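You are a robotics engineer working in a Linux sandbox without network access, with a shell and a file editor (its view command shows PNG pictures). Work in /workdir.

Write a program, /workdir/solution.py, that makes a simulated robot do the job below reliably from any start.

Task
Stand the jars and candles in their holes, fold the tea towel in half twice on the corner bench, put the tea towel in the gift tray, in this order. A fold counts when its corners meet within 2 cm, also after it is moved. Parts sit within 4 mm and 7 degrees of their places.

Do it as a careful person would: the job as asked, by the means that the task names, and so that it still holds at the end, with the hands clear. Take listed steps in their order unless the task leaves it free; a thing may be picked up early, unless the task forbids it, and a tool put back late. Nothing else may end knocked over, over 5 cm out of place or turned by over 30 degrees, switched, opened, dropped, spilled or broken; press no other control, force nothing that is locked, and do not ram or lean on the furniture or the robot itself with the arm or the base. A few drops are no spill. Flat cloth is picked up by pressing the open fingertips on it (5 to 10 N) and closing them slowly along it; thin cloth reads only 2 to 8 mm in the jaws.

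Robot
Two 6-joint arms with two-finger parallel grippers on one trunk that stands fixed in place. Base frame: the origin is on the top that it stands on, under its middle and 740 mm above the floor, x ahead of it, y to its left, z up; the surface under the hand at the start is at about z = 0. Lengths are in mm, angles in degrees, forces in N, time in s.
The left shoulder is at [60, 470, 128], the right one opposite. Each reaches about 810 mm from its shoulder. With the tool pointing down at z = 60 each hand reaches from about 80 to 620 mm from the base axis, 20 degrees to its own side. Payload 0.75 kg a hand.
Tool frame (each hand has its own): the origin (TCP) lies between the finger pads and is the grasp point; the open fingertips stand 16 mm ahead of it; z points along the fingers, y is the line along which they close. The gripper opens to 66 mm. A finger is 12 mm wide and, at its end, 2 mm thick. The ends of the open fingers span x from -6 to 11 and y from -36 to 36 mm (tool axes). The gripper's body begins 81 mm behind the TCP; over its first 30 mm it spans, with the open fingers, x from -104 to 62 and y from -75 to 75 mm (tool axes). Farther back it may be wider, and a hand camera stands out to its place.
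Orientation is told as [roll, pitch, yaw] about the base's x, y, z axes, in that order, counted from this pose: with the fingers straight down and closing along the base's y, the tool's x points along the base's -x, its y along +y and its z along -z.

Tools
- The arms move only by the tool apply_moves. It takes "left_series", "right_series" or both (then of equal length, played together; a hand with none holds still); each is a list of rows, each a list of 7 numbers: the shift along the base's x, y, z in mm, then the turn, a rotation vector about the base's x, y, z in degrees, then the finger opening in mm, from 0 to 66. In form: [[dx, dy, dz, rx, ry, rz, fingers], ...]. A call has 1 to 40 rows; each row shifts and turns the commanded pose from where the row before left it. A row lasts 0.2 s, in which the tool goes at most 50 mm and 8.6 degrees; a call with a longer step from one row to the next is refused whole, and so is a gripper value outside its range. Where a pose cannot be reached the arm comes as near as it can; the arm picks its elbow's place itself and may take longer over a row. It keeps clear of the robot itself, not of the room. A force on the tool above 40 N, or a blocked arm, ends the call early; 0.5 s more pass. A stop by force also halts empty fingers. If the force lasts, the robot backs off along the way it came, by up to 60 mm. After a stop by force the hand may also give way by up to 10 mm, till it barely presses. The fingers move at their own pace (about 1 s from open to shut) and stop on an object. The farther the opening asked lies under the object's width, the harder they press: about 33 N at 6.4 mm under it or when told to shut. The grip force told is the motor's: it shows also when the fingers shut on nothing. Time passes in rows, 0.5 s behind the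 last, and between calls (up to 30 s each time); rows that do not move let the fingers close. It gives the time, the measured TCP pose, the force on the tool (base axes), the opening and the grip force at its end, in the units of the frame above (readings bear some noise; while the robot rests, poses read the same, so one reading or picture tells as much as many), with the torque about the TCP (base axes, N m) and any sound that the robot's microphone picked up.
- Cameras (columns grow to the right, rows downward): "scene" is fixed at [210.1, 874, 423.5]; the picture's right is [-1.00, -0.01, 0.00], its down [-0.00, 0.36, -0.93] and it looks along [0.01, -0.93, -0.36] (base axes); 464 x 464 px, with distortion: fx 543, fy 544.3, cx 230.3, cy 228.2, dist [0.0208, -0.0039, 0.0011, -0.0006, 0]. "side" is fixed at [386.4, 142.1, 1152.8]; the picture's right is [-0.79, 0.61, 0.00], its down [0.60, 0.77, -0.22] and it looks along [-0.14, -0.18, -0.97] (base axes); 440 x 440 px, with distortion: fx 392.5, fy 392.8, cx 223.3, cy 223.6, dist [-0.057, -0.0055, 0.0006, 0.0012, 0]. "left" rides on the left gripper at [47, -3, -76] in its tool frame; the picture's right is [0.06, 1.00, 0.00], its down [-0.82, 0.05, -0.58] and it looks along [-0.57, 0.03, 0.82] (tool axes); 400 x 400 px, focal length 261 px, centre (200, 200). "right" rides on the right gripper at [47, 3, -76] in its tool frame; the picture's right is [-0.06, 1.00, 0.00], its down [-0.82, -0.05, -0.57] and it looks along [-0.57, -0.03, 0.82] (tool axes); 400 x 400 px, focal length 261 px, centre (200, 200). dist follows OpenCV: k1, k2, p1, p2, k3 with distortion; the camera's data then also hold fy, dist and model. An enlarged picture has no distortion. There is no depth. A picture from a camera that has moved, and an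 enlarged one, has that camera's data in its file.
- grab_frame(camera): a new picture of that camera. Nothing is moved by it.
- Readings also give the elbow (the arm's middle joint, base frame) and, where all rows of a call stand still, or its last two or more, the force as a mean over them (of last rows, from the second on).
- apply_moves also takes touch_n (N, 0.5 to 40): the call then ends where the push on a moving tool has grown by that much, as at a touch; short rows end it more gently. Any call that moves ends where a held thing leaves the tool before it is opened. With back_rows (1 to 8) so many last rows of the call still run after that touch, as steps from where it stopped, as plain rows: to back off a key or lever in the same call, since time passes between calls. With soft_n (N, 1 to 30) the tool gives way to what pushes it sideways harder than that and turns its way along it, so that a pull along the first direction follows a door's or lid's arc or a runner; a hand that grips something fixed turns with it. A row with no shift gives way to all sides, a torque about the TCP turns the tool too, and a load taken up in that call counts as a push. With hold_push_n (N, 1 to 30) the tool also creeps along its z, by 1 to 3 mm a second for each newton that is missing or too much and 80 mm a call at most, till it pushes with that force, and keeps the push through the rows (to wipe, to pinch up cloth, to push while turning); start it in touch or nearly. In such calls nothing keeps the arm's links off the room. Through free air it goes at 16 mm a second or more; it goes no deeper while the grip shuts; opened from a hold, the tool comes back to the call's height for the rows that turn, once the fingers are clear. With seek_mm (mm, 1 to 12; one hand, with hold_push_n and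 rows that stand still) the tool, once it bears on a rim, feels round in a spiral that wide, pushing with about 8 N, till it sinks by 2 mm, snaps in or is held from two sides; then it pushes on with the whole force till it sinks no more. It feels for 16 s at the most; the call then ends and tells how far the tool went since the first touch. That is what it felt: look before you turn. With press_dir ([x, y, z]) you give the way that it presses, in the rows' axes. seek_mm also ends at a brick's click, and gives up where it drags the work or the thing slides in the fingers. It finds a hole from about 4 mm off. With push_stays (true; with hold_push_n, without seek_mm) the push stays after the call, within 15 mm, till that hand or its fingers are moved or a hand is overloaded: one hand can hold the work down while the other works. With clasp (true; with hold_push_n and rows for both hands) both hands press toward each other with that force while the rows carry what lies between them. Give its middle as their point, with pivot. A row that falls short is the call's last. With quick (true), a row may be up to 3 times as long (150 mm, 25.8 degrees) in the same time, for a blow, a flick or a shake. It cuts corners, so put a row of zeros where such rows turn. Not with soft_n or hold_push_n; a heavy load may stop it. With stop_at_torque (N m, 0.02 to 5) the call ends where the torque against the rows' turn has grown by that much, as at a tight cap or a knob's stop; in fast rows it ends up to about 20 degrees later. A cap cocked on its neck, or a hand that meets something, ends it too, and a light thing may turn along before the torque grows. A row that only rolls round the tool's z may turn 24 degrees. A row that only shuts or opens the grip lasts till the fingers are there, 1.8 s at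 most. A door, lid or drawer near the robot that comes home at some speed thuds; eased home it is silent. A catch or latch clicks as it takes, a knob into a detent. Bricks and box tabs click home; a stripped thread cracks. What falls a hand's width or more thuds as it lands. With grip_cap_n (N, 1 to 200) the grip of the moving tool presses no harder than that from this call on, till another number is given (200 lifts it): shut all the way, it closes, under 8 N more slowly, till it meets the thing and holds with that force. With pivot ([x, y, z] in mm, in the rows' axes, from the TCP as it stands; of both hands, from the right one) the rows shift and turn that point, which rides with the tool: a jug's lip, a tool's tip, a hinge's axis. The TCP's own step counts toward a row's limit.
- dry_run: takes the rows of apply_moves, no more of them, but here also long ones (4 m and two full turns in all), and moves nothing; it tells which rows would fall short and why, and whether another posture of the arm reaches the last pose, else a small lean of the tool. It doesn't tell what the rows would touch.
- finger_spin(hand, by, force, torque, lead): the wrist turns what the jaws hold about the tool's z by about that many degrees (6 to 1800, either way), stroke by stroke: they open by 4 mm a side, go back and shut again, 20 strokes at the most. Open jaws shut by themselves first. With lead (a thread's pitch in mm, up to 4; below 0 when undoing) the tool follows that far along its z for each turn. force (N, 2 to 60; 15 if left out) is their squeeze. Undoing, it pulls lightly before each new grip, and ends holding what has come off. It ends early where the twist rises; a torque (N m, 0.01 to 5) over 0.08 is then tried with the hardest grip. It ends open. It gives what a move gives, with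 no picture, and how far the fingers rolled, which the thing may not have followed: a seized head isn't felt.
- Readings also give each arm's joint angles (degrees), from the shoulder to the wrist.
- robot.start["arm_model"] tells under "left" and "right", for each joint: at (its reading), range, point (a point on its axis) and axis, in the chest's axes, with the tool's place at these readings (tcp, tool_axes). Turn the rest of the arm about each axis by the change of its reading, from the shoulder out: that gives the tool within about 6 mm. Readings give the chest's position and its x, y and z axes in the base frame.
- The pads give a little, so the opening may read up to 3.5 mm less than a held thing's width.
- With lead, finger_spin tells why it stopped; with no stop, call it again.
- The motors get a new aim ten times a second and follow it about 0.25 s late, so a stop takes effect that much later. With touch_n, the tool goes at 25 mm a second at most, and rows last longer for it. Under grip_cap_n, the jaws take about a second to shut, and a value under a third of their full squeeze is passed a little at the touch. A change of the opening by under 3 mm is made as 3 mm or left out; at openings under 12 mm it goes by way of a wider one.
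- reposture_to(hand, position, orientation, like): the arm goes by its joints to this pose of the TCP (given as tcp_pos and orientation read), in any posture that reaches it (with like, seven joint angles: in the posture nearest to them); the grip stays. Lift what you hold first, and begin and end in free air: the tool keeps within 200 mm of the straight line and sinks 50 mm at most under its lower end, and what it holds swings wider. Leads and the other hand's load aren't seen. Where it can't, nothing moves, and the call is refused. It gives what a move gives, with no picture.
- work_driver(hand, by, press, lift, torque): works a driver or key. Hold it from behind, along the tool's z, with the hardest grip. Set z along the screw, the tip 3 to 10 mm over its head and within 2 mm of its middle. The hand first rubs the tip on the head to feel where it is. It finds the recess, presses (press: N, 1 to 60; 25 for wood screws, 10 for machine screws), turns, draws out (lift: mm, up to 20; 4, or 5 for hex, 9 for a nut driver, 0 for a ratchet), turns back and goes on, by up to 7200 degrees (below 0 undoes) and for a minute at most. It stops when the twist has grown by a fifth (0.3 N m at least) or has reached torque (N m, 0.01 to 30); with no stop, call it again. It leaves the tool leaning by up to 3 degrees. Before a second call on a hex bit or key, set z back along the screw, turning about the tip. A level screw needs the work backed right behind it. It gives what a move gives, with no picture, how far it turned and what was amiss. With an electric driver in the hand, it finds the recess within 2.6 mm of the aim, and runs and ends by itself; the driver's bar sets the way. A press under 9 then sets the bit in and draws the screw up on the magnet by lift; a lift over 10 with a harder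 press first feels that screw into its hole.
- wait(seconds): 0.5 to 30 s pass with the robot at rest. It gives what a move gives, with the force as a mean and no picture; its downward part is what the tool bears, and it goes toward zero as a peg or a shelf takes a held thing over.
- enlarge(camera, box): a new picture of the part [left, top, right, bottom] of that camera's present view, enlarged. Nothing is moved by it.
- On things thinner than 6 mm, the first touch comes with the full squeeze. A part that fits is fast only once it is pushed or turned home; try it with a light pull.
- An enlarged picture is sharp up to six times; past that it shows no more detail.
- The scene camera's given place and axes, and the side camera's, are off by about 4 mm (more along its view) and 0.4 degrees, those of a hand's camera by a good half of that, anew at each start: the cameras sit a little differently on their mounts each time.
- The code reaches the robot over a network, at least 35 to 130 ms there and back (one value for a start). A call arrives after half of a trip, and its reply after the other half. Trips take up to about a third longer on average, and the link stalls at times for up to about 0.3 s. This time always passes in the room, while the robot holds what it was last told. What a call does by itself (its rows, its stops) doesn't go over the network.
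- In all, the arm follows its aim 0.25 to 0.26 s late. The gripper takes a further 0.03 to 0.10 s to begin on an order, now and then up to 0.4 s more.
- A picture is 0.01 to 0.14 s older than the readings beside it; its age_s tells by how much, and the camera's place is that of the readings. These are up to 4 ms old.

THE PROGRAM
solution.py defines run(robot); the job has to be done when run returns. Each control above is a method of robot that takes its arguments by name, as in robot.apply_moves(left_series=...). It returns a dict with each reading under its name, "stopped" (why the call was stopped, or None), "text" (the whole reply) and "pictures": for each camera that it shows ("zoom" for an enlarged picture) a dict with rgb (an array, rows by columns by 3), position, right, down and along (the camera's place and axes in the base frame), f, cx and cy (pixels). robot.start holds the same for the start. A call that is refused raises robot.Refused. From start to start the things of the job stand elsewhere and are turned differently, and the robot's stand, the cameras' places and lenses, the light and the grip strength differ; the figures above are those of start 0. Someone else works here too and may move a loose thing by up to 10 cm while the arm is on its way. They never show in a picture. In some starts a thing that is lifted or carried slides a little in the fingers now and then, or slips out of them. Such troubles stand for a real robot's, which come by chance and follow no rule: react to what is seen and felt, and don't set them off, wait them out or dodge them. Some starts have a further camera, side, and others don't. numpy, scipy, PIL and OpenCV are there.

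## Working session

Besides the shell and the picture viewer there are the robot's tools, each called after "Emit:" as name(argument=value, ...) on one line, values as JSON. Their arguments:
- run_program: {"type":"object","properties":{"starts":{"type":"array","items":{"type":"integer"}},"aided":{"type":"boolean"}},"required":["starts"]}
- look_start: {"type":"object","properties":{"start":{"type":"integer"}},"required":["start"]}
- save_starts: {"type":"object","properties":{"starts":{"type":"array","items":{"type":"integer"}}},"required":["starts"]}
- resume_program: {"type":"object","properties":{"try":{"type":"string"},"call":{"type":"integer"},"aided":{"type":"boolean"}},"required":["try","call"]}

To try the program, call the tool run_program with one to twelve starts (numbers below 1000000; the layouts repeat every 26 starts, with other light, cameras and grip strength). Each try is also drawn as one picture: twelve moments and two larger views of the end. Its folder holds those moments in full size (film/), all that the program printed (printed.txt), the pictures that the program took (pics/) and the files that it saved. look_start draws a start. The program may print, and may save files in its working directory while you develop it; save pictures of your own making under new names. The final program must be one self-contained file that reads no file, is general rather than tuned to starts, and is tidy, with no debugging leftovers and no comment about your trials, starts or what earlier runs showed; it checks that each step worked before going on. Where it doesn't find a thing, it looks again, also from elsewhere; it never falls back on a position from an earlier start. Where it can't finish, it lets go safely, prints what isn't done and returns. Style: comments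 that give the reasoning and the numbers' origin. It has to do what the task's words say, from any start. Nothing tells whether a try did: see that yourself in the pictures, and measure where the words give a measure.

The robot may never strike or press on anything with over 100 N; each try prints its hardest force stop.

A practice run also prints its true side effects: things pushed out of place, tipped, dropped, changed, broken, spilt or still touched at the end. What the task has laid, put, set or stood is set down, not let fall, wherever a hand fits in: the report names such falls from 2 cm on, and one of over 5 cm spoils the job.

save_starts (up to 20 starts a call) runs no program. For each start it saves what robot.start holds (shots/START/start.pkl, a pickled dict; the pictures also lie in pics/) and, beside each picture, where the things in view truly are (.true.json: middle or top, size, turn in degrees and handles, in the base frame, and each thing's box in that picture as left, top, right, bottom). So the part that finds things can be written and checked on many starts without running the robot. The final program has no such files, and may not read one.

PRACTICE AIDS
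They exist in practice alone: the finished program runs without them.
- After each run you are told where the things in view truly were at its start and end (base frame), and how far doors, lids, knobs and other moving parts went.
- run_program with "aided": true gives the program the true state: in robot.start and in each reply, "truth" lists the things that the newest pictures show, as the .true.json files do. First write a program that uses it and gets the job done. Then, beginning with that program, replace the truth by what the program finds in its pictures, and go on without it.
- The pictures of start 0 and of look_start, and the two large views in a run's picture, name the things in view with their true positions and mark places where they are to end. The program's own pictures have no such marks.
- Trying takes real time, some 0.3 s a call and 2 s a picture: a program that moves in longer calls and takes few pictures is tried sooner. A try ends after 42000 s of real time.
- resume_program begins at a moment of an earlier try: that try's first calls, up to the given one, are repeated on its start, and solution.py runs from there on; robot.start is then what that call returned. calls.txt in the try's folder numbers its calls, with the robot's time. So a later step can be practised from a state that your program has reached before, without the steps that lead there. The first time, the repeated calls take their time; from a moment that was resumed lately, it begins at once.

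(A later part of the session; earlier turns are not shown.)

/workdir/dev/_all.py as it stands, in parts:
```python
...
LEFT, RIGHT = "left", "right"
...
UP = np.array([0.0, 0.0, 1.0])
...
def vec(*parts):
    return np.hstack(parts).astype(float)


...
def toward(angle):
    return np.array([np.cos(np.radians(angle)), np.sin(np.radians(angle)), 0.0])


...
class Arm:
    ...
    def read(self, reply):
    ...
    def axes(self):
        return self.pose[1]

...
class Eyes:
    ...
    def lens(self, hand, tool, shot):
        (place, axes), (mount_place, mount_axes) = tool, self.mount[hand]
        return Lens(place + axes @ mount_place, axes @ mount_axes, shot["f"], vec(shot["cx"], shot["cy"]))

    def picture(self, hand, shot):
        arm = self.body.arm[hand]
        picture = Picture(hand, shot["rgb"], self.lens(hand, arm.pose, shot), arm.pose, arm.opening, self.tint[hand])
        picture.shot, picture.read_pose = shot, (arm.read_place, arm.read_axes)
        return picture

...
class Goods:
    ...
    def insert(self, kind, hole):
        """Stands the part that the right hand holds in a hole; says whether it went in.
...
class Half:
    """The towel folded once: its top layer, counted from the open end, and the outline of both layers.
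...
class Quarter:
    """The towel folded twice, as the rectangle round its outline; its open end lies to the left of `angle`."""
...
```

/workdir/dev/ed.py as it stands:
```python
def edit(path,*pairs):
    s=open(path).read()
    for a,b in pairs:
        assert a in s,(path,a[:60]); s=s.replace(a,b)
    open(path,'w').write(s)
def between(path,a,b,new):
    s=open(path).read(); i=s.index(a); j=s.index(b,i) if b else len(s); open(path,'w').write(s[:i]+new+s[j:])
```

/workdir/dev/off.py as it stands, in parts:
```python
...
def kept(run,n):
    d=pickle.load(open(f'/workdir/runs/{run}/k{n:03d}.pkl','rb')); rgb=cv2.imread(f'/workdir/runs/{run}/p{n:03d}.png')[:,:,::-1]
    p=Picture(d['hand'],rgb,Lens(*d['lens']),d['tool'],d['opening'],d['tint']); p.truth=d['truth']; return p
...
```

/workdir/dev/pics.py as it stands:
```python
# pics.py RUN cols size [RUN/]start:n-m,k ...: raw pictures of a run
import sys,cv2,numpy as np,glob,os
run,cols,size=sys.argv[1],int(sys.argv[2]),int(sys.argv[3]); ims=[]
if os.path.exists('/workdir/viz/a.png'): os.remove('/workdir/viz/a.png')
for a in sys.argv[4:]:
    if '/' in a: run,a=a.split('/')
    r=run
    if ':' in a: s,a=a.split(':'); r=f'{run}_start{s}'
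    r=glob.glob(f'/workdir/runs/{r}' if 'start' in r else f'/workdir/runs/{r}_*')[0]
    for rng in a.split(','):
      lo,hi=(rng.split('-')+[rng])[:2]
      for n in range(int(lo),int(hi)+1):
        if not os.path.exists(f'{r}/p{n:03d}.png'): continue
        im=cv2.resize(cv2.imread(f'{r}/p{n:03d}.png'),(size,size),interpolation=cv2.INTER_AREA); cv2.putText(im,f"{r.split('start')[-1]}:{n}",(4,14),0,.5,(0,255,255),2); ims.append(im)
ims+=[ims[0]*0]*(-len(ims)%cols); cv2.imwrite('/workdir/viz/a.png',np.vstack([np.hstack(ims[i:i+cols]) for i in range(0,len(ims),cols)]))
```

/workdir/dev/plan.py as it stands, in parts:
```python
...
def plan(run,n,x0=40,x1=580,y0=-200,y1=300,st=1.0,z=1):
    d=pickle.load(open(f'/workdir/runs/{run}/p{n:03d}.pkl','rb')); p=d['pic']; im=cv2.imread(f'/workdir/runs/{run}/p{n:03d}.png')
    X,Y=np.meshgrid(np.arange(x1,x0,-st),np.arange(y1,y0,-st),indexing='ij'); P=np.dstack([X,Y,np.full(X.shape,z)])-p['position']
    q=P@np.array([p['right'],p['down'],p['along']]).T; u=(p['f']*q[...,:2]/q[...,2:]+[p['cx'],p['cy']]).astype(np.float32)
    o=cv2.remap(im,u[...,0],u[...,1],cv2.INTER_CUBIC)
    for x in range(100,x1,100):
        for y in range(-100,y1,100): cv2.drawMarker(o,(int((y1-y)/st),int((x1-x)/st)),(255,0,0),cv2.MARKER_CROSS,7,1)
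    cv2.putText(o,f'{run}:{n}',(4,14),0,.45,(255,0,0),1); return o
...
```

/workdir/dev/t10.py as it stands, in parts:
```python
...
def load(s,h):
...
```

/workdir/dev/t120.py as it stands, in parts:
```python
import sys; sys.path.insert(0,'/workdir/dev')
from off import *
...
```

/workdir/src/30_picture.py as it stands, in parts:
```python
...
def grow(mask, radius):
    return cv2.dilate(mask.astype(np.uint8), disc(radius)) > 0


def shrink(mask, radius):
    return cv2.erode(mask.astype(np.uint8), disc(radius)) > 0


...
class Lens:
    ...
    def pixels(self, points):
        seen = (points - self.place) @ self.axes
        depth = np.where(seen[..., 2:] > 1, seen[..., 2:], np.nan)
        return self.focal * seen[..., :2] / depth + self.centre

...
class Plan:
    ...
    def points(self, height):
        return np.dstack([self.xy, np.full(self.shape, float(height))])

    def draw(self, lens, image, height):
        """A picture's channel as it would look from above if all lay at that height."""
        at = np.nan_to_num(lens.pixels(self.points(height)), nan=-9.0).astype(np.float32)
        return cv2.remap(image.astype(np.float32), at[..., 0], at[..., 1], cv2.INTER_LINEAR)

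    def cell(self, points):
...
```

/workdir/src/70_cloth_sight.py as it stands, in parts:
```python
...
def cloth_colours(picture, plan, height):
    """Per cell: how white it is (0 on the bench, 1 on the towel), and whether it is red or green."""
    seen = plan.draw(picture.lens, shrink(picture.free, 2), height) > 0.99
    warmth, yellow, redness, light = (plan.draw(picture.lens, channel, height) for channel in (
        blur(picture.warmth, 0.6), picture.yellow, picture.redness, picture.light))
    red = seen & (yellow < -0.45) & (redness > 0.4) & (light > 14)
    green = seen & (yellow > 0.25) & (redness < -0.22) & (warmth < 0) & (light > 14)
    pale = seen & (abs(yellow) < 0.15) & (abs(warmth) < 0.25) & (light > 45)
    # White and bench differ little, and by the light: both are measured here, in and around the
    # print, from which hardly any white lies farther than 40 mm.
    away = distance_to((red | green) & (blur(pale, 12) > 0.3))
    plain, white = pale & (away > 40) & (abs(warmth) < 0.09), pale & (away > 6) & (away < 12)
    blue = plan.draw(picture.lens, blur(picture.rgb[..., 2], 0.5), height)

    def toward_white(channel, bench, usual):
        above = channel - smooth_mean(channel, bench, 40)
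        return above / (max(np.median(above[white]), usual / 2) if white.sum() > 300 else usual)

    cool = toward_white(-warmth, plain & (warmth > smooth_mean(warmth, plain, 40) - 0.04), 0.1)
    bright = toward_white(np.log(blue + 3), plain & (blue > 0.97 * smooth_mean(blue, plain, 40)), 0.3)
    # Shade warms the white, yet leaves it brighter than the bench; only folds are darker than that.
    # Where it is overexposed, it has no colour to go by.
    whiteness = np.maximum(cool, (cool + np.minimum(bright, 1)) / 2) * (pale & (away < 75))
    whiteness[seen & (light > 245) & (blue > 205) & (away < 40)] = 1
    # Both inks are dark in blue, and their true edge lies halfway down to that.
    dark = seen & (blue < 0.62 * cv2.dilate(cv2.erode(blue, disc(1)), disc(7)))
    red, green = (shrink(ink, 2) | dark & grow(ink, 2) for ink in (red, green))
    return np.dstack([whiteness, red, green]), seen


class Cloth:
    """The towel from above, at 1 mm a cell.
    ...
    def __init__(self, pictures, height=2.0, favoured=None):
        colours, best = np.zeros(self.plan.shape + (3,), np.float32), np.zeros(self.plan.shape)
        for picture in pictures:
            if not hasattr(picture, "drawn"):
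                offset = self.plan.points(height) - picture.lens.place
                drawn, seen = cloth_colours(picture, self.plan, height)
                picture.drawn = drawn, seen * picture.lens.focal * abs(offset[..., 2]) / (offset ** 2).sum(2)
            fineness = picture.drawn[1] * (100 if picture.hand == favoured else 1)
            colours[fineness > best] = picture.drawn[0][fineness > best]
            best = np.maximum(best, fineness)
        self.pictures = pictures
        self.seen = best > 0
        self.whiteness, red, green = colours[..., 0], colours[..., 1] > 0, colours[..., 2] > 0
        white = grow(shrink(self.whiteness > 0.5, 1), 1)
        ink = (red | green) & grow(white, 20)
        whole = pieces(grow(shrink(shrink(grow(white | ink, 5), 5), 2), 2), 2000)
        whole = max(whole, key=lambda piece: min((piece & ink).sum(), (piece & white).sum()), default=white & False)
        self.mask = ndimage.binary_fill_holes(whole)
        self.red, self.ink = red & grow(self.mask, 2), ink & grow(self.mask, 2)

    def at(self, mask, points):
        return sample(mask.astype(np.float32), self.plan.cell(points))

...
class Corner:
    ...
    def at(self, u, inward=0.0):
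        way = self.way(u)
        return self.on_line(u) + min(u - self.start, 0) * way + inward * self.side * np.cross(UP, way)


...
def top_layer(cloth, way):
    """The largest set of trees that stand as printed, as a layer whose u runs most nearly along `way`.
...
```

View /workdir/viz/a.png

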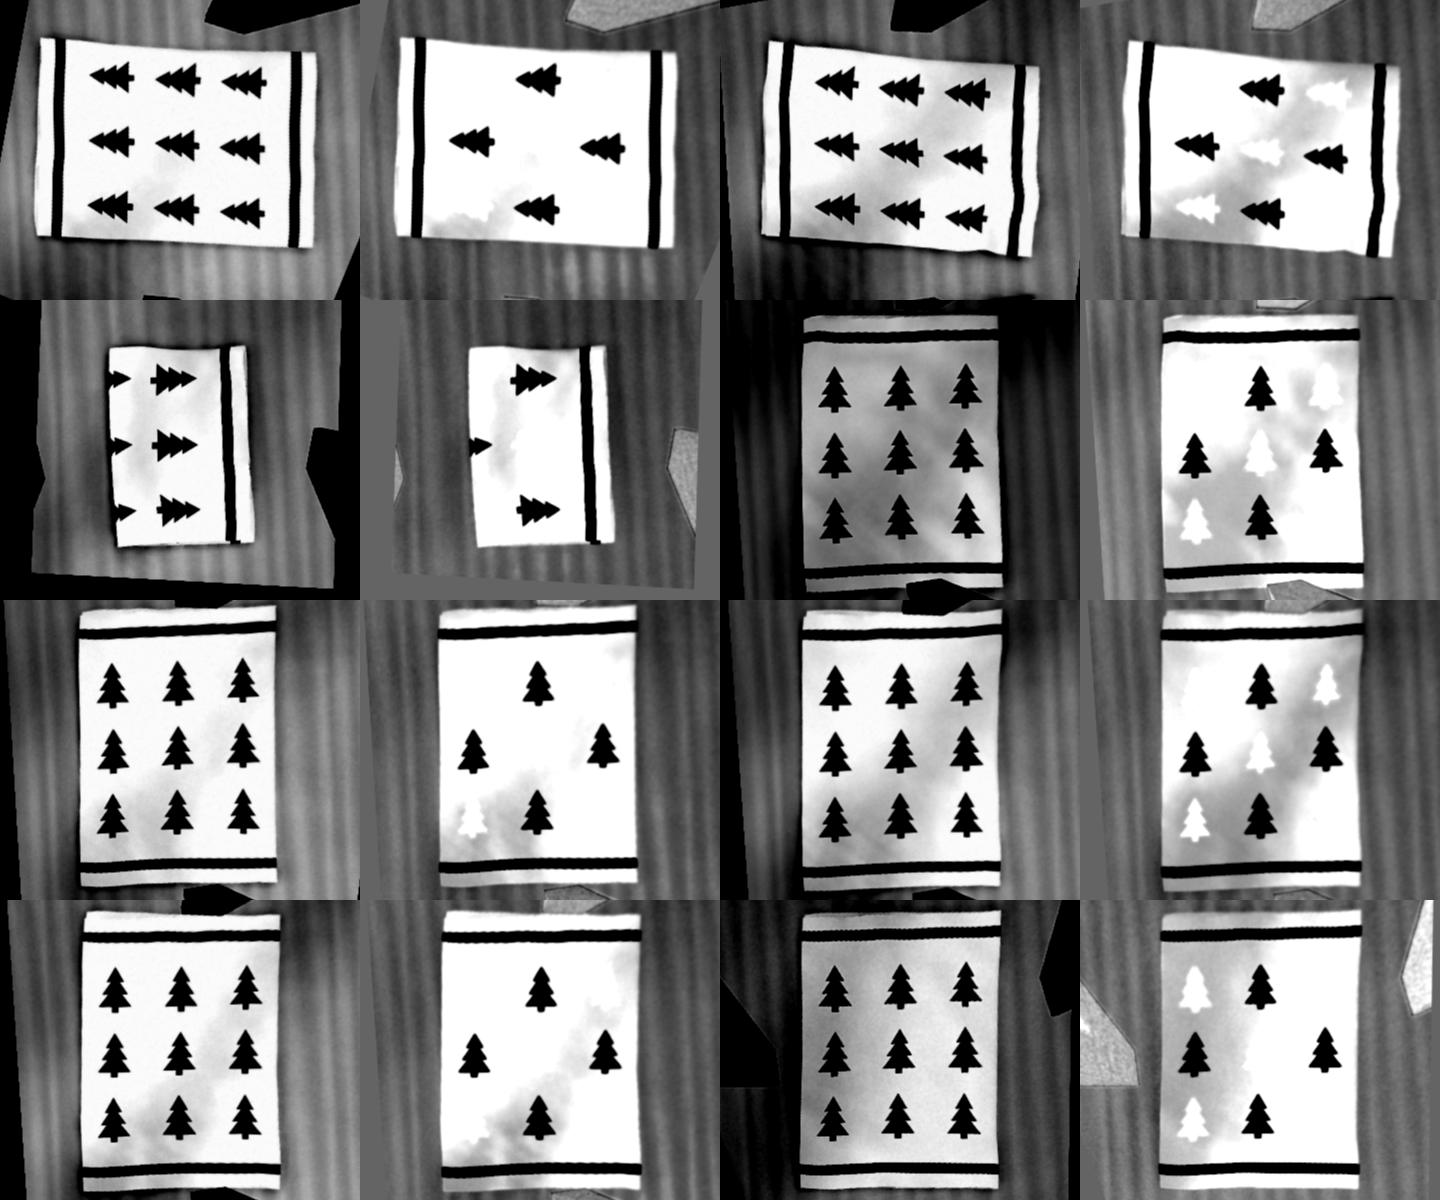

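```bash
cd /workdir; cp -r src src_bak_162; cat > dev/t124.py <<'EOF'
# measures of all halves/quarters of some runs -> pickle (to compare versions)
import sys,re,os,time; sys.path.insert(0,'/workdir/dev')
from off import *
import resource
out={}; t0=time.time()
for d in sorted(sum((glob.glob(f'/workdir/runs/{r}_start*') for r in sys.argv[2:]),[])):
    for l in open(d+'/notes.txt'):
        m=re.search(r'(HALF|QUARTER) \[(\d+)\]',l)
        if not m: continue
        a=re.search(r"\((-?\d+),(-?\d+),0\)(?:', |a)(-?\d+)",l)
        if not a: continue
        r=d.split('/')[-1]; n=int(m.group(2)); p=kept(r,n)
        if m.group(1)=='HALF':
            c=Cloth([p],4.0); top=top_layer(c,toward(float(a.group(3)))); h=top and Half(top,c); out[r,n]=h and (h.miss,h.offset,h.true)
        else:
            q=Quarter(Cloth([p],6.0 if p.hand==LEFT else 11.0),float(a.group(3))); out[r,n]=(q.width,q.length,q.uncovered)
pickle.dump(out,open(sys.argv[1],'wb')); print(len(out),time.time()-t0,resource.getrusage(0).ru_maxrss//1000)
EOF
python3 dev/t124.py /tmp/m0.pkl 146 162
cat > /tmp/e.py <<'EOF'
import sys; sys.path.insert(0,'/workdir/dev')
from ed import *
edit('/workdir/src/30_picture.py',('''        at = np.nan_to_num(lens.pixels(self.points(height)), nan=-9.0).astype(np.float32)
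        return cv2.remap(image.astype(np.float32), at[..., 0], at[..., 1], cv2.INTER_LINEAR)
''','''        right, down, along = lens.axes.T @ np.c_[self.step * np.eye(3, 2), vec(self.low, height) - lens.place]
        warp = np.array([lens.focal * right + lens.centre[0] * along, lens.focal * down + lens.centre[1] * along, along])
        drawn = cv2.warpPerspective(image.astype(np.float32), warp, self.shape[::-1],
                                    flags=cv2.INTER_LINEAR | cv2.WARP_INVERSE_MAP)
        rows, columns = np.indices(self.shape, sparse=True)
        behind_camera = along[0] * columns < 1 - along[1] * rows - along[2]
        drawn[behind_camera] = 0
        return drawn
'''))
edit('/workdir/src/70_cloth_sight.py',('(light > 245) & (blue > 205) & (away < 40)','(light > 245) & (bright > 0.6) & (away < 40)'),
('return np.dstack([whiteness, red, green]), seen','return np.dstack([whiteness.astype(np.float16), red, green]), seen'),
('''        colours, best = np.zeros(self.plan.shape + (3,), np.float32), np.zeros(self.plan.shape)
''','''        colours, best = np.zeros(self.plan.shape + (3,), np.float16), np.zeros(self.plan.shape, np.float32)
'''),
('''                offset = self.plan.points(height) - picture.lens.place
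                drawn, seen = cloth_colours(picture, self.plan, height)
                picture.drawn = drawn, seen * picture.lens.focal * abs(offset[..., 2]) / (offset ** 2).sum(2)
''','''                drawn, seen = cloth_colours(picture, self.plan, height)
                x, y, rise = picture.lens.place - height * UP
                squared = (self.plan.xy[:1, :, 0] - x) ** 2 + (self.plan.xy[:, :1, 1] - y) ** 2 + rise ** 2
                picture.drawn = drawn, seen * (picture.lens.focal * rise / squared).astype(np.float32)
'''),
('''        self.whiteness, red, green = colours[..., 0], colours[..., 1] > 0, colours[..., 2] > 0
        white = grow(shrink(self.whiteness > 0.5, 1), 1)
''','''        white, red, green = np.moveaxis(colours > 0.5, -1, 0)
        white = grow(shrink(white, 1), 1)
'''))
EOF
python3 /tmp/e.py; grep -n "whiteness" src/*.py exp/base.py | grep -v "^src/70"; python3 dev/t124.py /tmp/m1.pkl 146 162; python3 - <<'EOF'
import pickle,numpy as np
a,b=(pickle.load(open(f'/tmp/m{i}.pkl','rb')) for i in (0,1))
for k in a:
    if (a[k] is None)!=(b[k] is None) or a[k] and np.abs(np.array(a[k],float)-np.array(b[k],float)).max()>0.9: print(k,np.round(a[k],1),np.round(b[k],1))
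EOF
python3 dev/t120.py
```

```text
143 51.657652854919434 336
143 27.62443447113037 219
('162_start97', 114) [65.8 -4.2  0. ] [10.5 -4.2  1. ]
('162_start97', 139) [141.3 235.9   5.9] [141.8 200.7   3.9]
cloth 0.5s 235 MB
lane 0.6s 235 MB
flat 0.2s 235 MB
None
corners 0.3s 235 MB
[(1, array([491.72, 114.92,   0.  ]), np.float64(7.0), np.float64(87.18085735648859), np.True_), (-1, array([487.79, -92.89,   0.  ]), np.float64(19.0), np.float64(225.0624307242549), np.False_), (1, array([138.91, -34.15,   0.  ]), np.float64(58.0), np.float64(354.67034440155993), np.False_), (-1, array([301.16,  88.89,   0.  ]), np.float64(41.0), np.float64(81.08730562893183), np.False_)] 409.8975481751507
1
198.3647830118164
widen Stop() 0.32034921646118164
hang Stop() 0.052742719650268555
pull False
```

```bash
cd /workdir; cat src/88_stow.py src/90_run.py src/52_tray_move.py; for s in 99 100 103; do echo == $s; grep -vE "LOOK|FLAT" runs/162_start$s/notes.txt | cut -c1-190 | sed -n '/HALF/,$p' | tail -n +2; done
```

```text
# ---------------------------------------------------------------- putting the towel in the tray

class Scoop:
    """The hands' poses for taking the folded towel by the middle of the end that has the creases.

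    `edge` is that middle and `angle` points from there along the towel. The right hand keeps its
    lean from first to last, so that the towel hangs square from it."""

    DEPTH, LEAN = 22, 20
    # Along and above `edge`. The hem is drawn in over the bay's rim, which bends all layers to trail,
    # so that none tucks under; from then on the towel is kept just taut.
    LAYING = ((265, 270), (265, 200), (225, 178), (185, 165), (150, 153), (112, 130), (80, 94), (48, 48), (25, 19))

    def __init__(self, edge, angle):
        self.edge, self.angle = edge, angle

    def left(self, along, inside, height, roll, lean):
        """The left hand that far inside the second fold, which lies 70 mm beside the middle."""
        place = self.edge + along * toward(self.angle) + (70 - inside) * toward(self.angle + 90) + height * UP
        return {LEFT: tipped(LEFT, place, self.angle, roll, [lean])}

    def right(self, along, height, roll, opening=0):
        place = self.edge + along * toward(self.angle) + height * UP
        return {RIGHT: tipped(RIGHT, place, self.angle, roll, [self.LEAN], opening)}

    def at_corner(self, bite, opening):
        """One finger `bite` inside the crease; the roll brings the other down beside the stack, onto the bench."""
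        return self.left(bite - opening / 2, 11, 3, 9, 15)

    def raised(self, bite, height=42):
        return self.left(bite, 17, height, -15, 35)

    def under(self, along, height=5, opening=66):
        return self.right(along, height, 52, opening)

    def entry(self, along):
        """The right hand near the raised corner, where the gap under the towel is widest."""
        return Scoop(self.edge + 20 * toward(self.angle + 90), self.angle).under(along)

    def lifting(self):
        """Up and over the towel, so that it is hardly dragged."""
        return [self.right(*step) for step in ((32, 22, 46), (42, 36, 40), (58, 68, 35), (75, 100, 30), (75, 165, 25), (50, 270, 20))]

    def taking(self):
        return [self.at_corner(26, 44), self.raised(26) | self.entry(-12), self.under(self.DEPTH), *self.lifting()]

    def layings(self):
        """Ways to lay the towel down, as (cost, poses): best from far out, and with the held end laid flat.

        The last pose draws the fingers off it."""
        for hem, first_roll, last_roll in product((265, 250, 235), (0, 15, 30, 45), (30, 20, 10, 0)):
            rolls = np.interp(range(len(self.LAYING)), (1, 4, 7), (first_roll, first_roll / 2, last_roll))
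            # Rolled fingers hold the hem out by 0.6 mm for each degree. It must not come down on the arm's own foot.
            poses = [self.right(min(along, hem - 0.6 * roll), height, roll)[RIGHT] for (along, height), roll in zip(self.LAYING, rolls)]
            poses.append(self.right(25 - 1.1 * last_roll, 85, last_roll)[RIGHT])
            line = self.edge + hem * toward(self.angle) + np.linspace(-70, 70, 9)[:, None] * toward(self.angle + 90)
            gap = box_distance((line - SHOULDER[RIGHT])[:, :2], vec(102, 102)).min()
            yield 0.4 * (265 - hem) + 0.2 * first_roll + 0.4 * (30 - last_roll) + 3 * max(35 - gap, 0), poses


class Packer(Folder):
    """Carries the folded towel into the tray's bay."""

    def laying(self):
        """The right hand's best poses for laying the towel in the bay, either way round."""
        tray = self.eyes.tray
        ways = [way for angle in (tray.pose[2], tray.pose[2] + 180)
                for way in Scoop(tray.to_base(BAY_MIDDLE, 0) - LENGTH / 4 * toward(angle), angle).layings()]
        return [{RIGHT: pose} for pose in self.site.best_ways({RIGHT: ways}, 10)[0][RIGHT]]

    def scoop_lack(self, middle, angle):
        """How far the hands fall short of taking up a folded towel that lies so."""
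        return self.site.lack(Scoop(middle - LENGTH / 4 * toward(angle + 90), angle + 90).taking(), 50)

    def turn_quarter(self, quarter):
        """Turns the folded towel so that its creases face the robot, where the hands can take it; gives it, or None."""
        poses = [(vec(x, y, 0), angle) for x in range(300, 441, 10) for y in range(-60, 121, 10) for angle in range(-100, -39, 5)]
        costs = [self.site.crowding(middle, angle, QUARTER_SIZE + 10) + 0.03 * abs(angle + 90) + 0.01 * norm(middle - quarter.middle)
                 for middle, angle in poses]
        # The cloth lags behind the fingers' turn by some 10 degrees.
        goal = cheapest(poses, costs, lambda pose: max(self.scoop_lack(pose[0], pose[1] + off) for off in (0, 12)))
        handles = {hand: SIDE[hand] * vec(-35, 70, 0) for hand in HANDS}
        for _ in range(3):
            if not quarter or self.scoop_lack(quarter.middle, quarter.angle) < 3:
                return quarter
            start = quarter.middle, quarter.angle
            quarter = self.measure_quarter(*(goal if self.slide_to(QUARTER_SIZE, start, goal, handles) else start))
        return None

    def take_quarter(self, quarter, bite):
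        """Takes all four layers in the right hand; gives the scoop.

        A finger only pushes a flat crease ahead of it. So the left hand first raises the corner
        at which all layers are one, and the finger goes in below."""
        body, angle, opening = self.body, quarter.angle + 90, bite + 18
        by_corner = lambda corner: Scoop(corner - 70 * toward(angle + 90), angle)
        body.travel({LEFT: lifted(by_corner(quarter.corner).at_corner(bite, opening)[LEFT], 70)}, opening=66, height=120)
        if (shift := self.view(LEFT).shift_from(quarter.cloth, quarter.corner)) is None:
            raise Slip
        corner, scoop = by_corner(quarter.corner + shift), Scoop(quarter.crease + shift, angle)
        self.sweep(corner.at_corner(bite, opening), opening, toward(angle))
        self.carry([corner.raised(bite)], speed=80)
        body.travel(scoop.under(-25, 50), opening=66, height=100)
        self.come_down(scoop.entry(-12))
        self.carry([scoop.entry(scoop.DEPTH), scoop.under(scoop.DEPTH)], speed=60)
        self.carry([scoop.under(scoop.DEPTH, 8) | corner.raised(bite, 30)], speed=60, rest=0)
        for opening in (53, 40, 30, 20, 12, 0):
            self.carry([scoop.under(scoop.DEPTH, 8, opening)], opening=opening, rest=0)
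        body.fingers([RIGHT], [0, 0])
        # Four layers read 3 mm or more, the upper two alone 2.5 mm or less.
        if body.arm[RIGHT].opening < 2.75:
            self.carry([scoop.under(scoop.DEPTH, 8, 30)], opening=30)
            self.carry([scoop.under(-20, 8, 30), scoop.under(-30, 70, 30)], speed=60)
            self.carry([corner.left(16, 11, 10, 3, 15)], speed=60)
            raise Slip
        body.fingers([LEFT], [24])
        self.carry([corner.left(24, -10, 90, -15, 35)], speed=100)
        body.park([LEFT])
        return scoop

    def lay_in_bay(self, scoop, steps):
        self.carry(scoop.lifting(), speed=100)
        if self.body.travel(steps[0], speed=140, rest=4):
            raise Slip
        self.carry(steps[1:-1], speed=90)
        self.body.fingers([RIGHT], [24])
        self.carry(steps[-1:], speed=60)

    def neat_in_bay(self):
        """Looks at the towel in the bay and squares it up; says whether it lies there folded."""
        tray = self.eyes.tray
        middle = tray.to_base(BAY_MIDDLE, 0)
        quarter = self.square_up(middle, tray.pose[2] - 90, RIGHT, 12.0)
        return bool(quarter) and not quarter.spoilt and norm(quarter.middle - middle) < 40

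    def stow(self, quarter):
        """Puts the towel in the bay, as long as it lies neatly folded on the bench; says whether that worked."""
        # A deeper bite gathers an arch even where the corner does not curl up, but draws the upper crease in.
        for bite in (26, 29, 32, 26, 38):
            quarter = quarter and quarter.neat and self.turn_quarter(quarter)
            if not (quarter and quarter.neat):
                break
            locate_tray(self.body, self.eyes)
            steps = self.laying()
            try:
                self.lay_in_bay(self.take_quarter(quarter, bite), steps)
                return self.neat_in_bay()
            except Slip:
                self.set_down()
                quarter = self.measure_quarter(quarter.middle, quarter.angle)
        return False

    def fold_and_stow(self):
        """Folds the towel and puts it in the bay; whatever spoils a fold, it is spread out anew."""
        for attempt in range(6):
            try:
                if self.stow(self.fold_again(self.fold_once(strict=attempt < 3))):
                    return
            except Slip:
                self.set_down()
        raise Trouble("the tea towel cannot be folded neatly")


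# ---------------------------------------------------------------- the job

class Job:
    """The job's steps."""

    def __init__(self, robot):
        self.body = Body(robot)
        self.eyes = Eyes(self.body)
        self.towel = Packer(self.body, self.eyes)
        self.goods = Goods(self.body, self.eyes, self.towel.site)
        self.tray_home = None

    def make_room(self):
        """Finds tray, board and parts; draws the tray aside, for room to fold in, and the towel off the tray."""
        body, eyes, towel, site = self.body, self.eyes, self.towel, self.towel.site
        survey_arms(body, eyes)
        picture = self.goods.view(*BOARD_VIEWS[0])
        site.notice(picture)
        site.loose_parts = standing_parts(picture)
        towel.choose_lane()
        self.tray_home = eyes.tray.pose.copy()
        # Turning the towel after its first fold takes a gap of some 420 mm between board and tray.
        draw_tray_aside(body, eyes, min(-200, site.board_edge - 420))
        cloth = towel.clear_tray()
        self.goods.choose_handover(lambda points: np.minimum(towel.room(points), cloth.distance(points)))

    def put_tray_back(self):
        if self.tray_home is not None:
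            pull_tray(self.body, self.eyes, lambda tray: norm((tray.pose - self.tray_home)[:2]))

    def tidy_up(self):
        """Draws the tray back to where it stood, and sees that all is still in it."""
        self.put_tray_back()
        self.goods.stand_all()
        if not self.towel.neat_in_bay():
            raise Trouble("the tea towel no longer lies folded in the tray")
        self.body.park()

    def let_go_safely(self):
        """Lowers whatever the hands hold till it bears on something, and takes them out of the way."""
        body = self.body
        for hand, arm in body.arm.items():
            if arm.asked_opening == 0 and arm.opening > 12:
                body.move(hand, on_bench(arm.place), touch_n=8)
        self.towel.set_down()
        self.put_tray_back()
        body.park()


def run(robot):
    job = Job(robot)
    steps = [("make room on the bench", job.make_room),
             ("stand the jars and candles in their holes", job.goods.stand_all),
             ("fold the tea towel twice and put it in the tray", job.towel.fold_and_stow),
             ("put the tray back and check it", job.tidy_up)]
    try:
        while steps:
            steps[0][1]()
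            steps.pop(0)
    except (Trouble, Slip, robot.Refused) as trouble:
        print(f"Stopped: {trouble}. Not done: {'; '.join(name for name, _ in steps)}.")
        try:
            job.let_go_safely()
        except (Trouble, robot.Refused) as further:
            print(f"The hands could not be taken out of the way: {further}.")


# ---------------------------------------------------------------- moving the tray

# For each wall of the bay, in the tray's frame: where the open fingers bear on it, its outward
# direction, and the ways in which the tray follows from there without turning or slipping off.
PULLS = [(vec(0, 33), 90, (60, 75, 90, 105, 120)), (vec(0, -147), 270, (255, 270, 285)),
         (vec(120, -7), 0, (0, -15, -30)), (vec(-120, -7), 180, (180, 195, 210))]
# The nearest walls seen stand this far ahead and to the right.
WALL_X, WALL_Y = 640.0, -615.0
# The middle of the fingertips' ends, in tool axes.
TIP = vec(3.7, 0, FINGERTIP)


def tip_at(place, axes):
    return vec(place) - axes @ TIP, axes


def lifted(pose, by):
    return pose[0] + by * UP, pose[1]


def pull_tray(body, eyes, cost):
    """Hooks the right hand's fingers into the bay and draws the tray to where `cost` of it is least."""
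    for _ in range(4):
        tray, choices = eyes.tray, []
        for (spot, wall, angles), facing, length in product(PULLS, (0, 180), range(20, 261, 10)):
            # The fingertips pass over a folded towel in the bay, and still reach 9 mm below the rim.
            out, axes = toward(tray.pose[2] + wall), tool_axes(tray.pose[2] + wall + facing)
            hook = tray.to_base(spot, 15) - 9 * out
            for angle in angles:
                way = toward(tray.pose[2] + angle)
                # The soft arm trails by some 6 mm under the tray's drag.
                path = [tip_at(place, axes) for place in (hook - 10 * out, hook, hook + (length + 6) * way)]
                margin = min(joint_margin(RIGHT, *pose) for pose in (lifted(path[0], 80), *path))
                choices.append((cost(Tray(tray.pose + length * way)) + 0.1 * length + 10 * max(4 - margin, 0)
                                + 0.02 * facing * -out[1], path, out))
        best, path, out = min(choices, key=lambda choice: choice[0])
        if best > cost(tray) - 20:
            return
        body.travel({RIGHT: lifted(path[0], 45), LEFT: parked(LEFT)}, opening=66)
        body.settle({RIGHT: lifted(path[0], 22)}, speed=80)
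        if not body.move(RIGHT, *path[0], speed=40, touch_n=10):
            body.follow({RIGHT: path[1:]}, speed=70, bearing=True)
        arm = body.arm[RIGHT]
        body.follow({RIGHT: [(arm.place - 6 * out + rise * UP, arm.axes) for rise in (0, 100)]}, speed=100)
        locate_tray(body, eyes)


def draw_tray_aside(body, eyes, leftmost):
    """Draws the tray aside till all of it lies to the right of `leftmost`, as far as there is room."""
    def cost(tray):
        corners = tray.to_base(TRAY_CORNERS, 0)
        holes = tray.to_base([at for _, at in HOLES], 0)
        # The right arm's foot reaches to x = 170; a hand over a hole stands out by 125 mm.
        beyond = vec(175 - corners[:, 0].min(), corners[:, 0].max() - WALL_X + 25,
                     WALL_Y + 45 - corners[:, 1].min(), WALL_Y + 130 - holes[:, 1].min())
        return max(corners[:, 1].max() - leftmost, 0) + 3 * np.maximum(beyond, 0).sum()

    if eyes.tray.to_base(TRAY_CORNERS, 0)[:, 1].max() > leftmost + 20:
        pull_tray(body, eyes, cost)
== 99
#354 t590 HALF [98] Half(362,34,0)a-87 n9 miss6 off-1.5 c196/194 (492,140,1) (492,140,5) (220,126,2) (223,122,1) gaps [4, 5, 269, 272, 272, 269]
#357 t594 sight [100] -> {l:(-1,2,0), r:(-1,1,0)} open (492,140,1) (492,140,5) (220,126,2) (223,122,1) gaps [4, 5, 269, 272, 272, 269]
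#381 t631 sight [102] -> {l:(-3,1,0), r:(-9,-1,0)} open (491,139,1) (492,138,5) (353,123,131) (352,124,127) gaps [4, 4, 188, 188, 190, 186]
#385 t640 fold_over Half(362,34,0)a-87 n9 miss6 off-1.5 c196/194 5 -> None open 20.3 20.0
#387 t646 QUARTER [103] ('(422,43,0)', -2, 140, 203, 0.96) unc7 (495,139,1) (496,138,3) (494,136,5) (486,137,6) gaps [2, 8, 10, 3, 5, 10]
#395 t671 QUARTER [104] ('(428,33,0)', -80, 140, 202, 0.96) unc5 (534,-19,1) (532,-21,3) (532,-20,5) (532,-11,6) gaps [3, 9, 9, 2, 4, 10]
#420 t708 SLIP ['fold_and_stow', 'stow', 'take_quarter'] 2.0 30.4
#422 t712 set_down -> None open 43.9 44.5
#424 t717 QUARTER [107] ('(419,34,0)', -77, 140, 203, 0.95) unc6 (529,-13,1) (527,-15,3) (527,-14,5) (526,-5,6) gaps [3, 9, 9, 2, 4, 10]
#449 t757 SLIP ['fold_and_stow', 'stow', 'take_quarter'] 2.5 30.2
#451 t761 set_down -> None open 43.7 44.3
#453 t766 QUARTER [110] ('(423,32,0)', -77, 141, 202, 0.95) unc6 (530,-15,1) (528,-16,3) (528,-16,5) (527,-7,6) gaps [3, 9, 9, 2, 4, 9]
#478 t806 take_quarter Quarter 32 -> Scoop open 24.3 3.2
#485 t828 QUARTER [113] ('(417,-335,0)', 6, 143, 200, 0.94) unc14 (365,-439,17) (367,-440,18) (363,-433,29) (377,-438,16) gaps [2, 19, 12, 13, 13, 10]
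#485 t828 SHORT ['right'] 13 [(32, -8)]
#493 t839 draw_top_over Quarter right 12.0 4 -> None open 66.1 13.9
#495 t842 QUARTER [115] ('(412,-338,0)', 6, 141, 201, 0.94) unc9 (359,-442,7) (361,-444,11) (356,-432,23) (363,-437,22) gaps [4, 8, 16, 17, 19, 13]
#534 t888 inspect (286,-455,39) -> [candle(286,-456,56)] open 66.1 66.1
#543 t897 QUARTER [131] ('(368,-350,0)', 9, 141, 201, 0.93) unc7 (320,-455,7) (321,-457,12) (317,-445,23) (323,-454,22) gaps [5, 10, 15, 16, 19, 10]
#544 t900 END
== 100
#362 t610 HALF [100] Half(373,16,0)a-87 n9 miss8 off1.8 c196/198 (501,117,1) (498,119,6) (231,102,1) (233,98,1) gaps [6, 4, 268, 267, 270, 265]
#365 t615 sight [102] -> {l:(-1,1,0), r:(-2,-1,0)} open (501,117,1) (498,119,6) (231,102,1) (233,98,1) gaps [6, 4, 268, 267, 270, 265]
#372 t632 STOP stopped in row 3 (right hand): the held thing left the tool; the commanded pose is now the
#372 t632 SLIP ['fold_again', 'fold_over', 'carry'] 65.6 0.0
#374 t636 set_down -> None open 65.6 43.9
#376 t640 HALF [103] Half(372,15,0)a-87 n9 miss6 off1.0 c196/194 (501,117,1) (498,118,6) (231,101,1) (233,97,1) gaps [5, 4, 268, 267, 270, 265]
#379 t644 sight [105] -> {l:(-1,1,0), r:(-3,1,0)} open (501,117,1) (498,118,6) (231,101,1) (233,97,1) gaps [5, 4, 268, 267, 270, 265]
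#384 t657 SLIP ['fold_again', 'fold_over', 'sweep'] 65.6 0.0
#386 t661 set_down -> None open 43.5 44.0
#388 t665 HALF [106] Half(372,14,0)a-86 n9 miss7 off1.0 c196/195 (501,117,1) (498,118,6) (229,98,1) (231,94,1) gaps [5, 4, 270, 269, 272, 268]
#391 t670 sight [108] -> {l:(-0,1,0), r:(-2,-1,0)} open (501,117,1) (498,118,6) (229,98,1) (231,94,1) gaps [5, 4, 270, 269, 272, 268]
#414 t714 sight [110] -> {l:(-8,-0,0), r:(-11,-4,0)} open (499,114,1) (491,116,6) (357,87,139) (364,111,125) gaps [9, 28, 183, 191, 199, 174]
#418 t725 fold_over Half(372,14,0)a-86 n9 miss7 off1.0 c196/195 3 -> None open 20.6 20.1
#420 t731 QUARTER [111] ('(442,21,0)', 0, 145, 210, 0.93) unc18 (503,115,1) (496,118,3) (509,103,12) (489,122,3) gaps [7, 29, 15, 21, 17, 8]
#428 t746 REACH left  row 3: the arm is stretched; short by 20.0 mm and 0.0 degrees)
#428 t746 draw_top_over Quarter left 6.0 4 -> None open 11.1 65.6
#430 t748 QUARTER [113] ('(448,21,0)', -3, 143, 207, 0.93) unc6 (513,112,1) (507,117,2) (521,96,11) (510,113,3) gaps [7, 21, 3, 26, 20, 5]
#438 t778 QUARTER [114] ('(442,14,0)', -70, 145, 205, 0.94) unc10 (553,-12,1) (554,-7,2) (542,-29,10) (550,-13,3) gaps [5, 19, 3, 26, 22, 7]
#446 t801 QUARTER [115] ('(434,18,0)', -89, 146, 204, 0.93) unc10 (530,-42,1) (532,-37,2) (515,-55,11) (527,-42,3) gaps [5, 19, 3, 26, 22, 7]
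#471 t848 take_quarter Quarter 26 -> Scoop open 24.1 4.1
#478 t869 QUARTER [118] ('(347,-294,0)', 73, 146, 203, 0.94) unc19 (413,-388,7) (420,-382,9) (401,-389,17) (420,-376,10) gaps [9, 24, 14, 21, 15, 6]
#478 t869 SHORT ['right'] 15 [(33, -10)]
#485 t884 STOP stopped in row 6 (right hand): the held thing left the tool; the commanded pose is now the
#486 t886 draw_top_over Quarter right 12.0 4 -> None open 66.0 12.9
#488 t891 QUARTER [120] ('(350,-299,0)', 73, 142, 207, 0.91) unc0 (409,-395,7) (415,-391,11) (400,-395,7) (408,-391,15) gaps [8, 12, 9, 16, 9, 8]
#501 t918 QUARTER [124] ('(355,-240,0)', 73, 143, 207, 0.92) unc2 (418,-337,7) (424,-333,11) (408,-338,7) (417,-332,14) gaps [8, 12, 8, 17, 10, 7]
#502 t920 END
== 103
#451 t784 HALF [129] Half(345,53,0)a-84 n9 miss12 off-1.8 c196/200 (469,166,1) (469,169,4) (198,135,2) (196,131,1) gaps [4, 4, 275, 273, 272, 275]
#454 t788 sight [131] -> {l:(-0,-1,0), r:(3,-3,0)} open (469,166,1) (469,169,4) (198,135,2) (196,131,1) gaps [4, 4, 275, 273, 272, 275]
#461 t803 STOP stopped in row 4 (right hand): the held thing left the tool; the commanded pose is now the
#461 t803 SLIP ['fold_again', 'fold_over', 'carry'] 66.0 0.0
#463 t805 set_down -> None open 66.0 44.5
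#465 t809 HALF [132] Half(345,53,0)a-84 n9 miss10 off-2.2 c196/198 (469,166,1) (469,169,4) (198,135,2) (196,131,1) gaps [4, 4, 275, 273, 272, 275]
#468 t813 sight [134] -> {l:(0,-1,0), r:(4,-3,0)} open (469,166,1) (469,169,4) (198,135,2) (196,131,1) gaps [4, 4, 275, 273, 272, 275]
#474 t826 SLIP ['fold_again', 'fold_over', 'sweep'] 66.0 0.0
#476 t829 set_down -> None open 66.0 44.0
#478 t833 HALF [135] Half(344,52,0)a-84 n9 miss10 off-0.8 c196/195 (469,166,1) (468,168,4) (198,134,2) (196,130,1) gaps [3, 4, 275, 272, 272, 274]
#481 t837 sight [137] -> {l:(-0,-1,0), r:(4,-4,0)} open (469,166,1) (468,168,4) (198,134,2) (196,130,1) gaps [3, 4, 275, 272, 272, 274]
#504 t874 sight [139] -> {l:(-3,-1,0), r:(-10,-5,0)} open (467,165,1) (466,167,4) (327,143,133) (326,144,131) gaps [3, 2, 192, 191, 193, 190]
#508 t883 fold_over Half(344,52,0)a-84 n9 miss10 off-0.8 c196/195 3 -> None open 20.4 20.1
#510 t889 QUARTER [140] ('(407,62,0)', 2, 142, 200, 0.96) unc4 (468,165,1) (468,167,4) (471,163,6) (465,165,7) gaps [3, 6, 6, 5, 6, 4]
#518 t913 QUARTER [141] ('(408,47,0)', -82, 141, 203, 0.96) unc2 (511,-3,1) (512,-3,4) (510,-7,6) (511,-1,7) gaps [3, 6, 6, 4, 6, 3]
#543 t952 take_quarter Quarter 26 -> Scoop open 24.1 4.2
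#550 t972 QUARTER [144] ('(324,-437,0)', 252, 142, 205, 0.94) unc10 (394,-527,7) (399,-528,11) (393,-528,12) (403,-517,11) gaps [6, 14, 14, 6, 5, 11]
#561 t995 QUARTER [147] ('(328,-257,0)', 252, 142, 202, 0.94) unc11 (394,-348,7) (399,-349,11) (393,-349,12) (403,-338,11) gaps [6, 14, 14, 6, 5, 11]
#569 t1007 draw_top_over Quarter right 12.0 4 -> None open 65.6 13.1
#571 t1009 QUARTER [149] ('(325,-259,0)', 249, 142, 200, 0.93) unc5 (390,-353,7) (395,-354,10) (386,-354,12) (392,-350,12) gaps [5, 7, 6, 9, 6, 5]
#572 t1010 END
```

```bash
cd /workdir; python3 dev/pics.py 162 4 330 100:106,108-111,113,115,118,120 99:113,115,131; python3 - <<'EOF'
import glob,re
for d in sorted(glob.glob('/workdir/runs/1[3-6]*_start*')):
    try: L=open(d+'/notes.txt').read().split('\n')
    except: continue
    o=[]
    for l in L:
        if 'SLIP' in l and 'fold_over' in l: o.append('x'+re.findall(r"'(\w+)'",l)[-1])
        elif m:=re.search(r'fold_over .* (\S+) -> ',l): o.append('ok'+m.group(1))
    if o: print(d.split('/')[-1].replace('_start','/'),' '.join(o),end='; ')
EOF
```

```text
133/18 okc200/194; 134/52 okc195/196; 134/53 okc195/196; 134/56 okc194/196 okc196/196 okc201/194; 134/58 okc197/200; 134/60 okc197/198; 134/66 okc196/197; 134/67 okc196/196 okc196/195 okc194/192; 134/69 okc196/198 okc197/195; 146/52 xcarry okc196/194; 146/61 xsweep okc198/194; 146/62 okc197/195; 146/72 okc195/198; 146/73 xcarry xsweep okc194/194; 146/74 okc196/198; 146/75 okc196/197; 146/77 okc196/196; 148/79 ok5; 148/80 ok5; 148/81 xsweep; 148/82 ok5; 148/83 ok5; 148/84 xsweep ok8; 148/85 ok5; 148/86 ok5; 150/82 ok5; 151/81 xsweep xsweep xsweep xsweep; 152/82 ok5; 154/89 ok5; 154/90 ok5; 154/91 ok5; 154/92 ok5; 154/93 ok5; 154/94 ok5; 154/95 ok5; 154/96 ok5; 162/100 xcarry xsweep ok3; 162/102 ok5; 162/103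 xcarry xsweep ok3; 162/104 ok5; 162/105 ok5; 162/107 ok5; 162/109 ok5; 162/97 ok5 ok5; 162/98 ok5; 162/99 ok5; 
```

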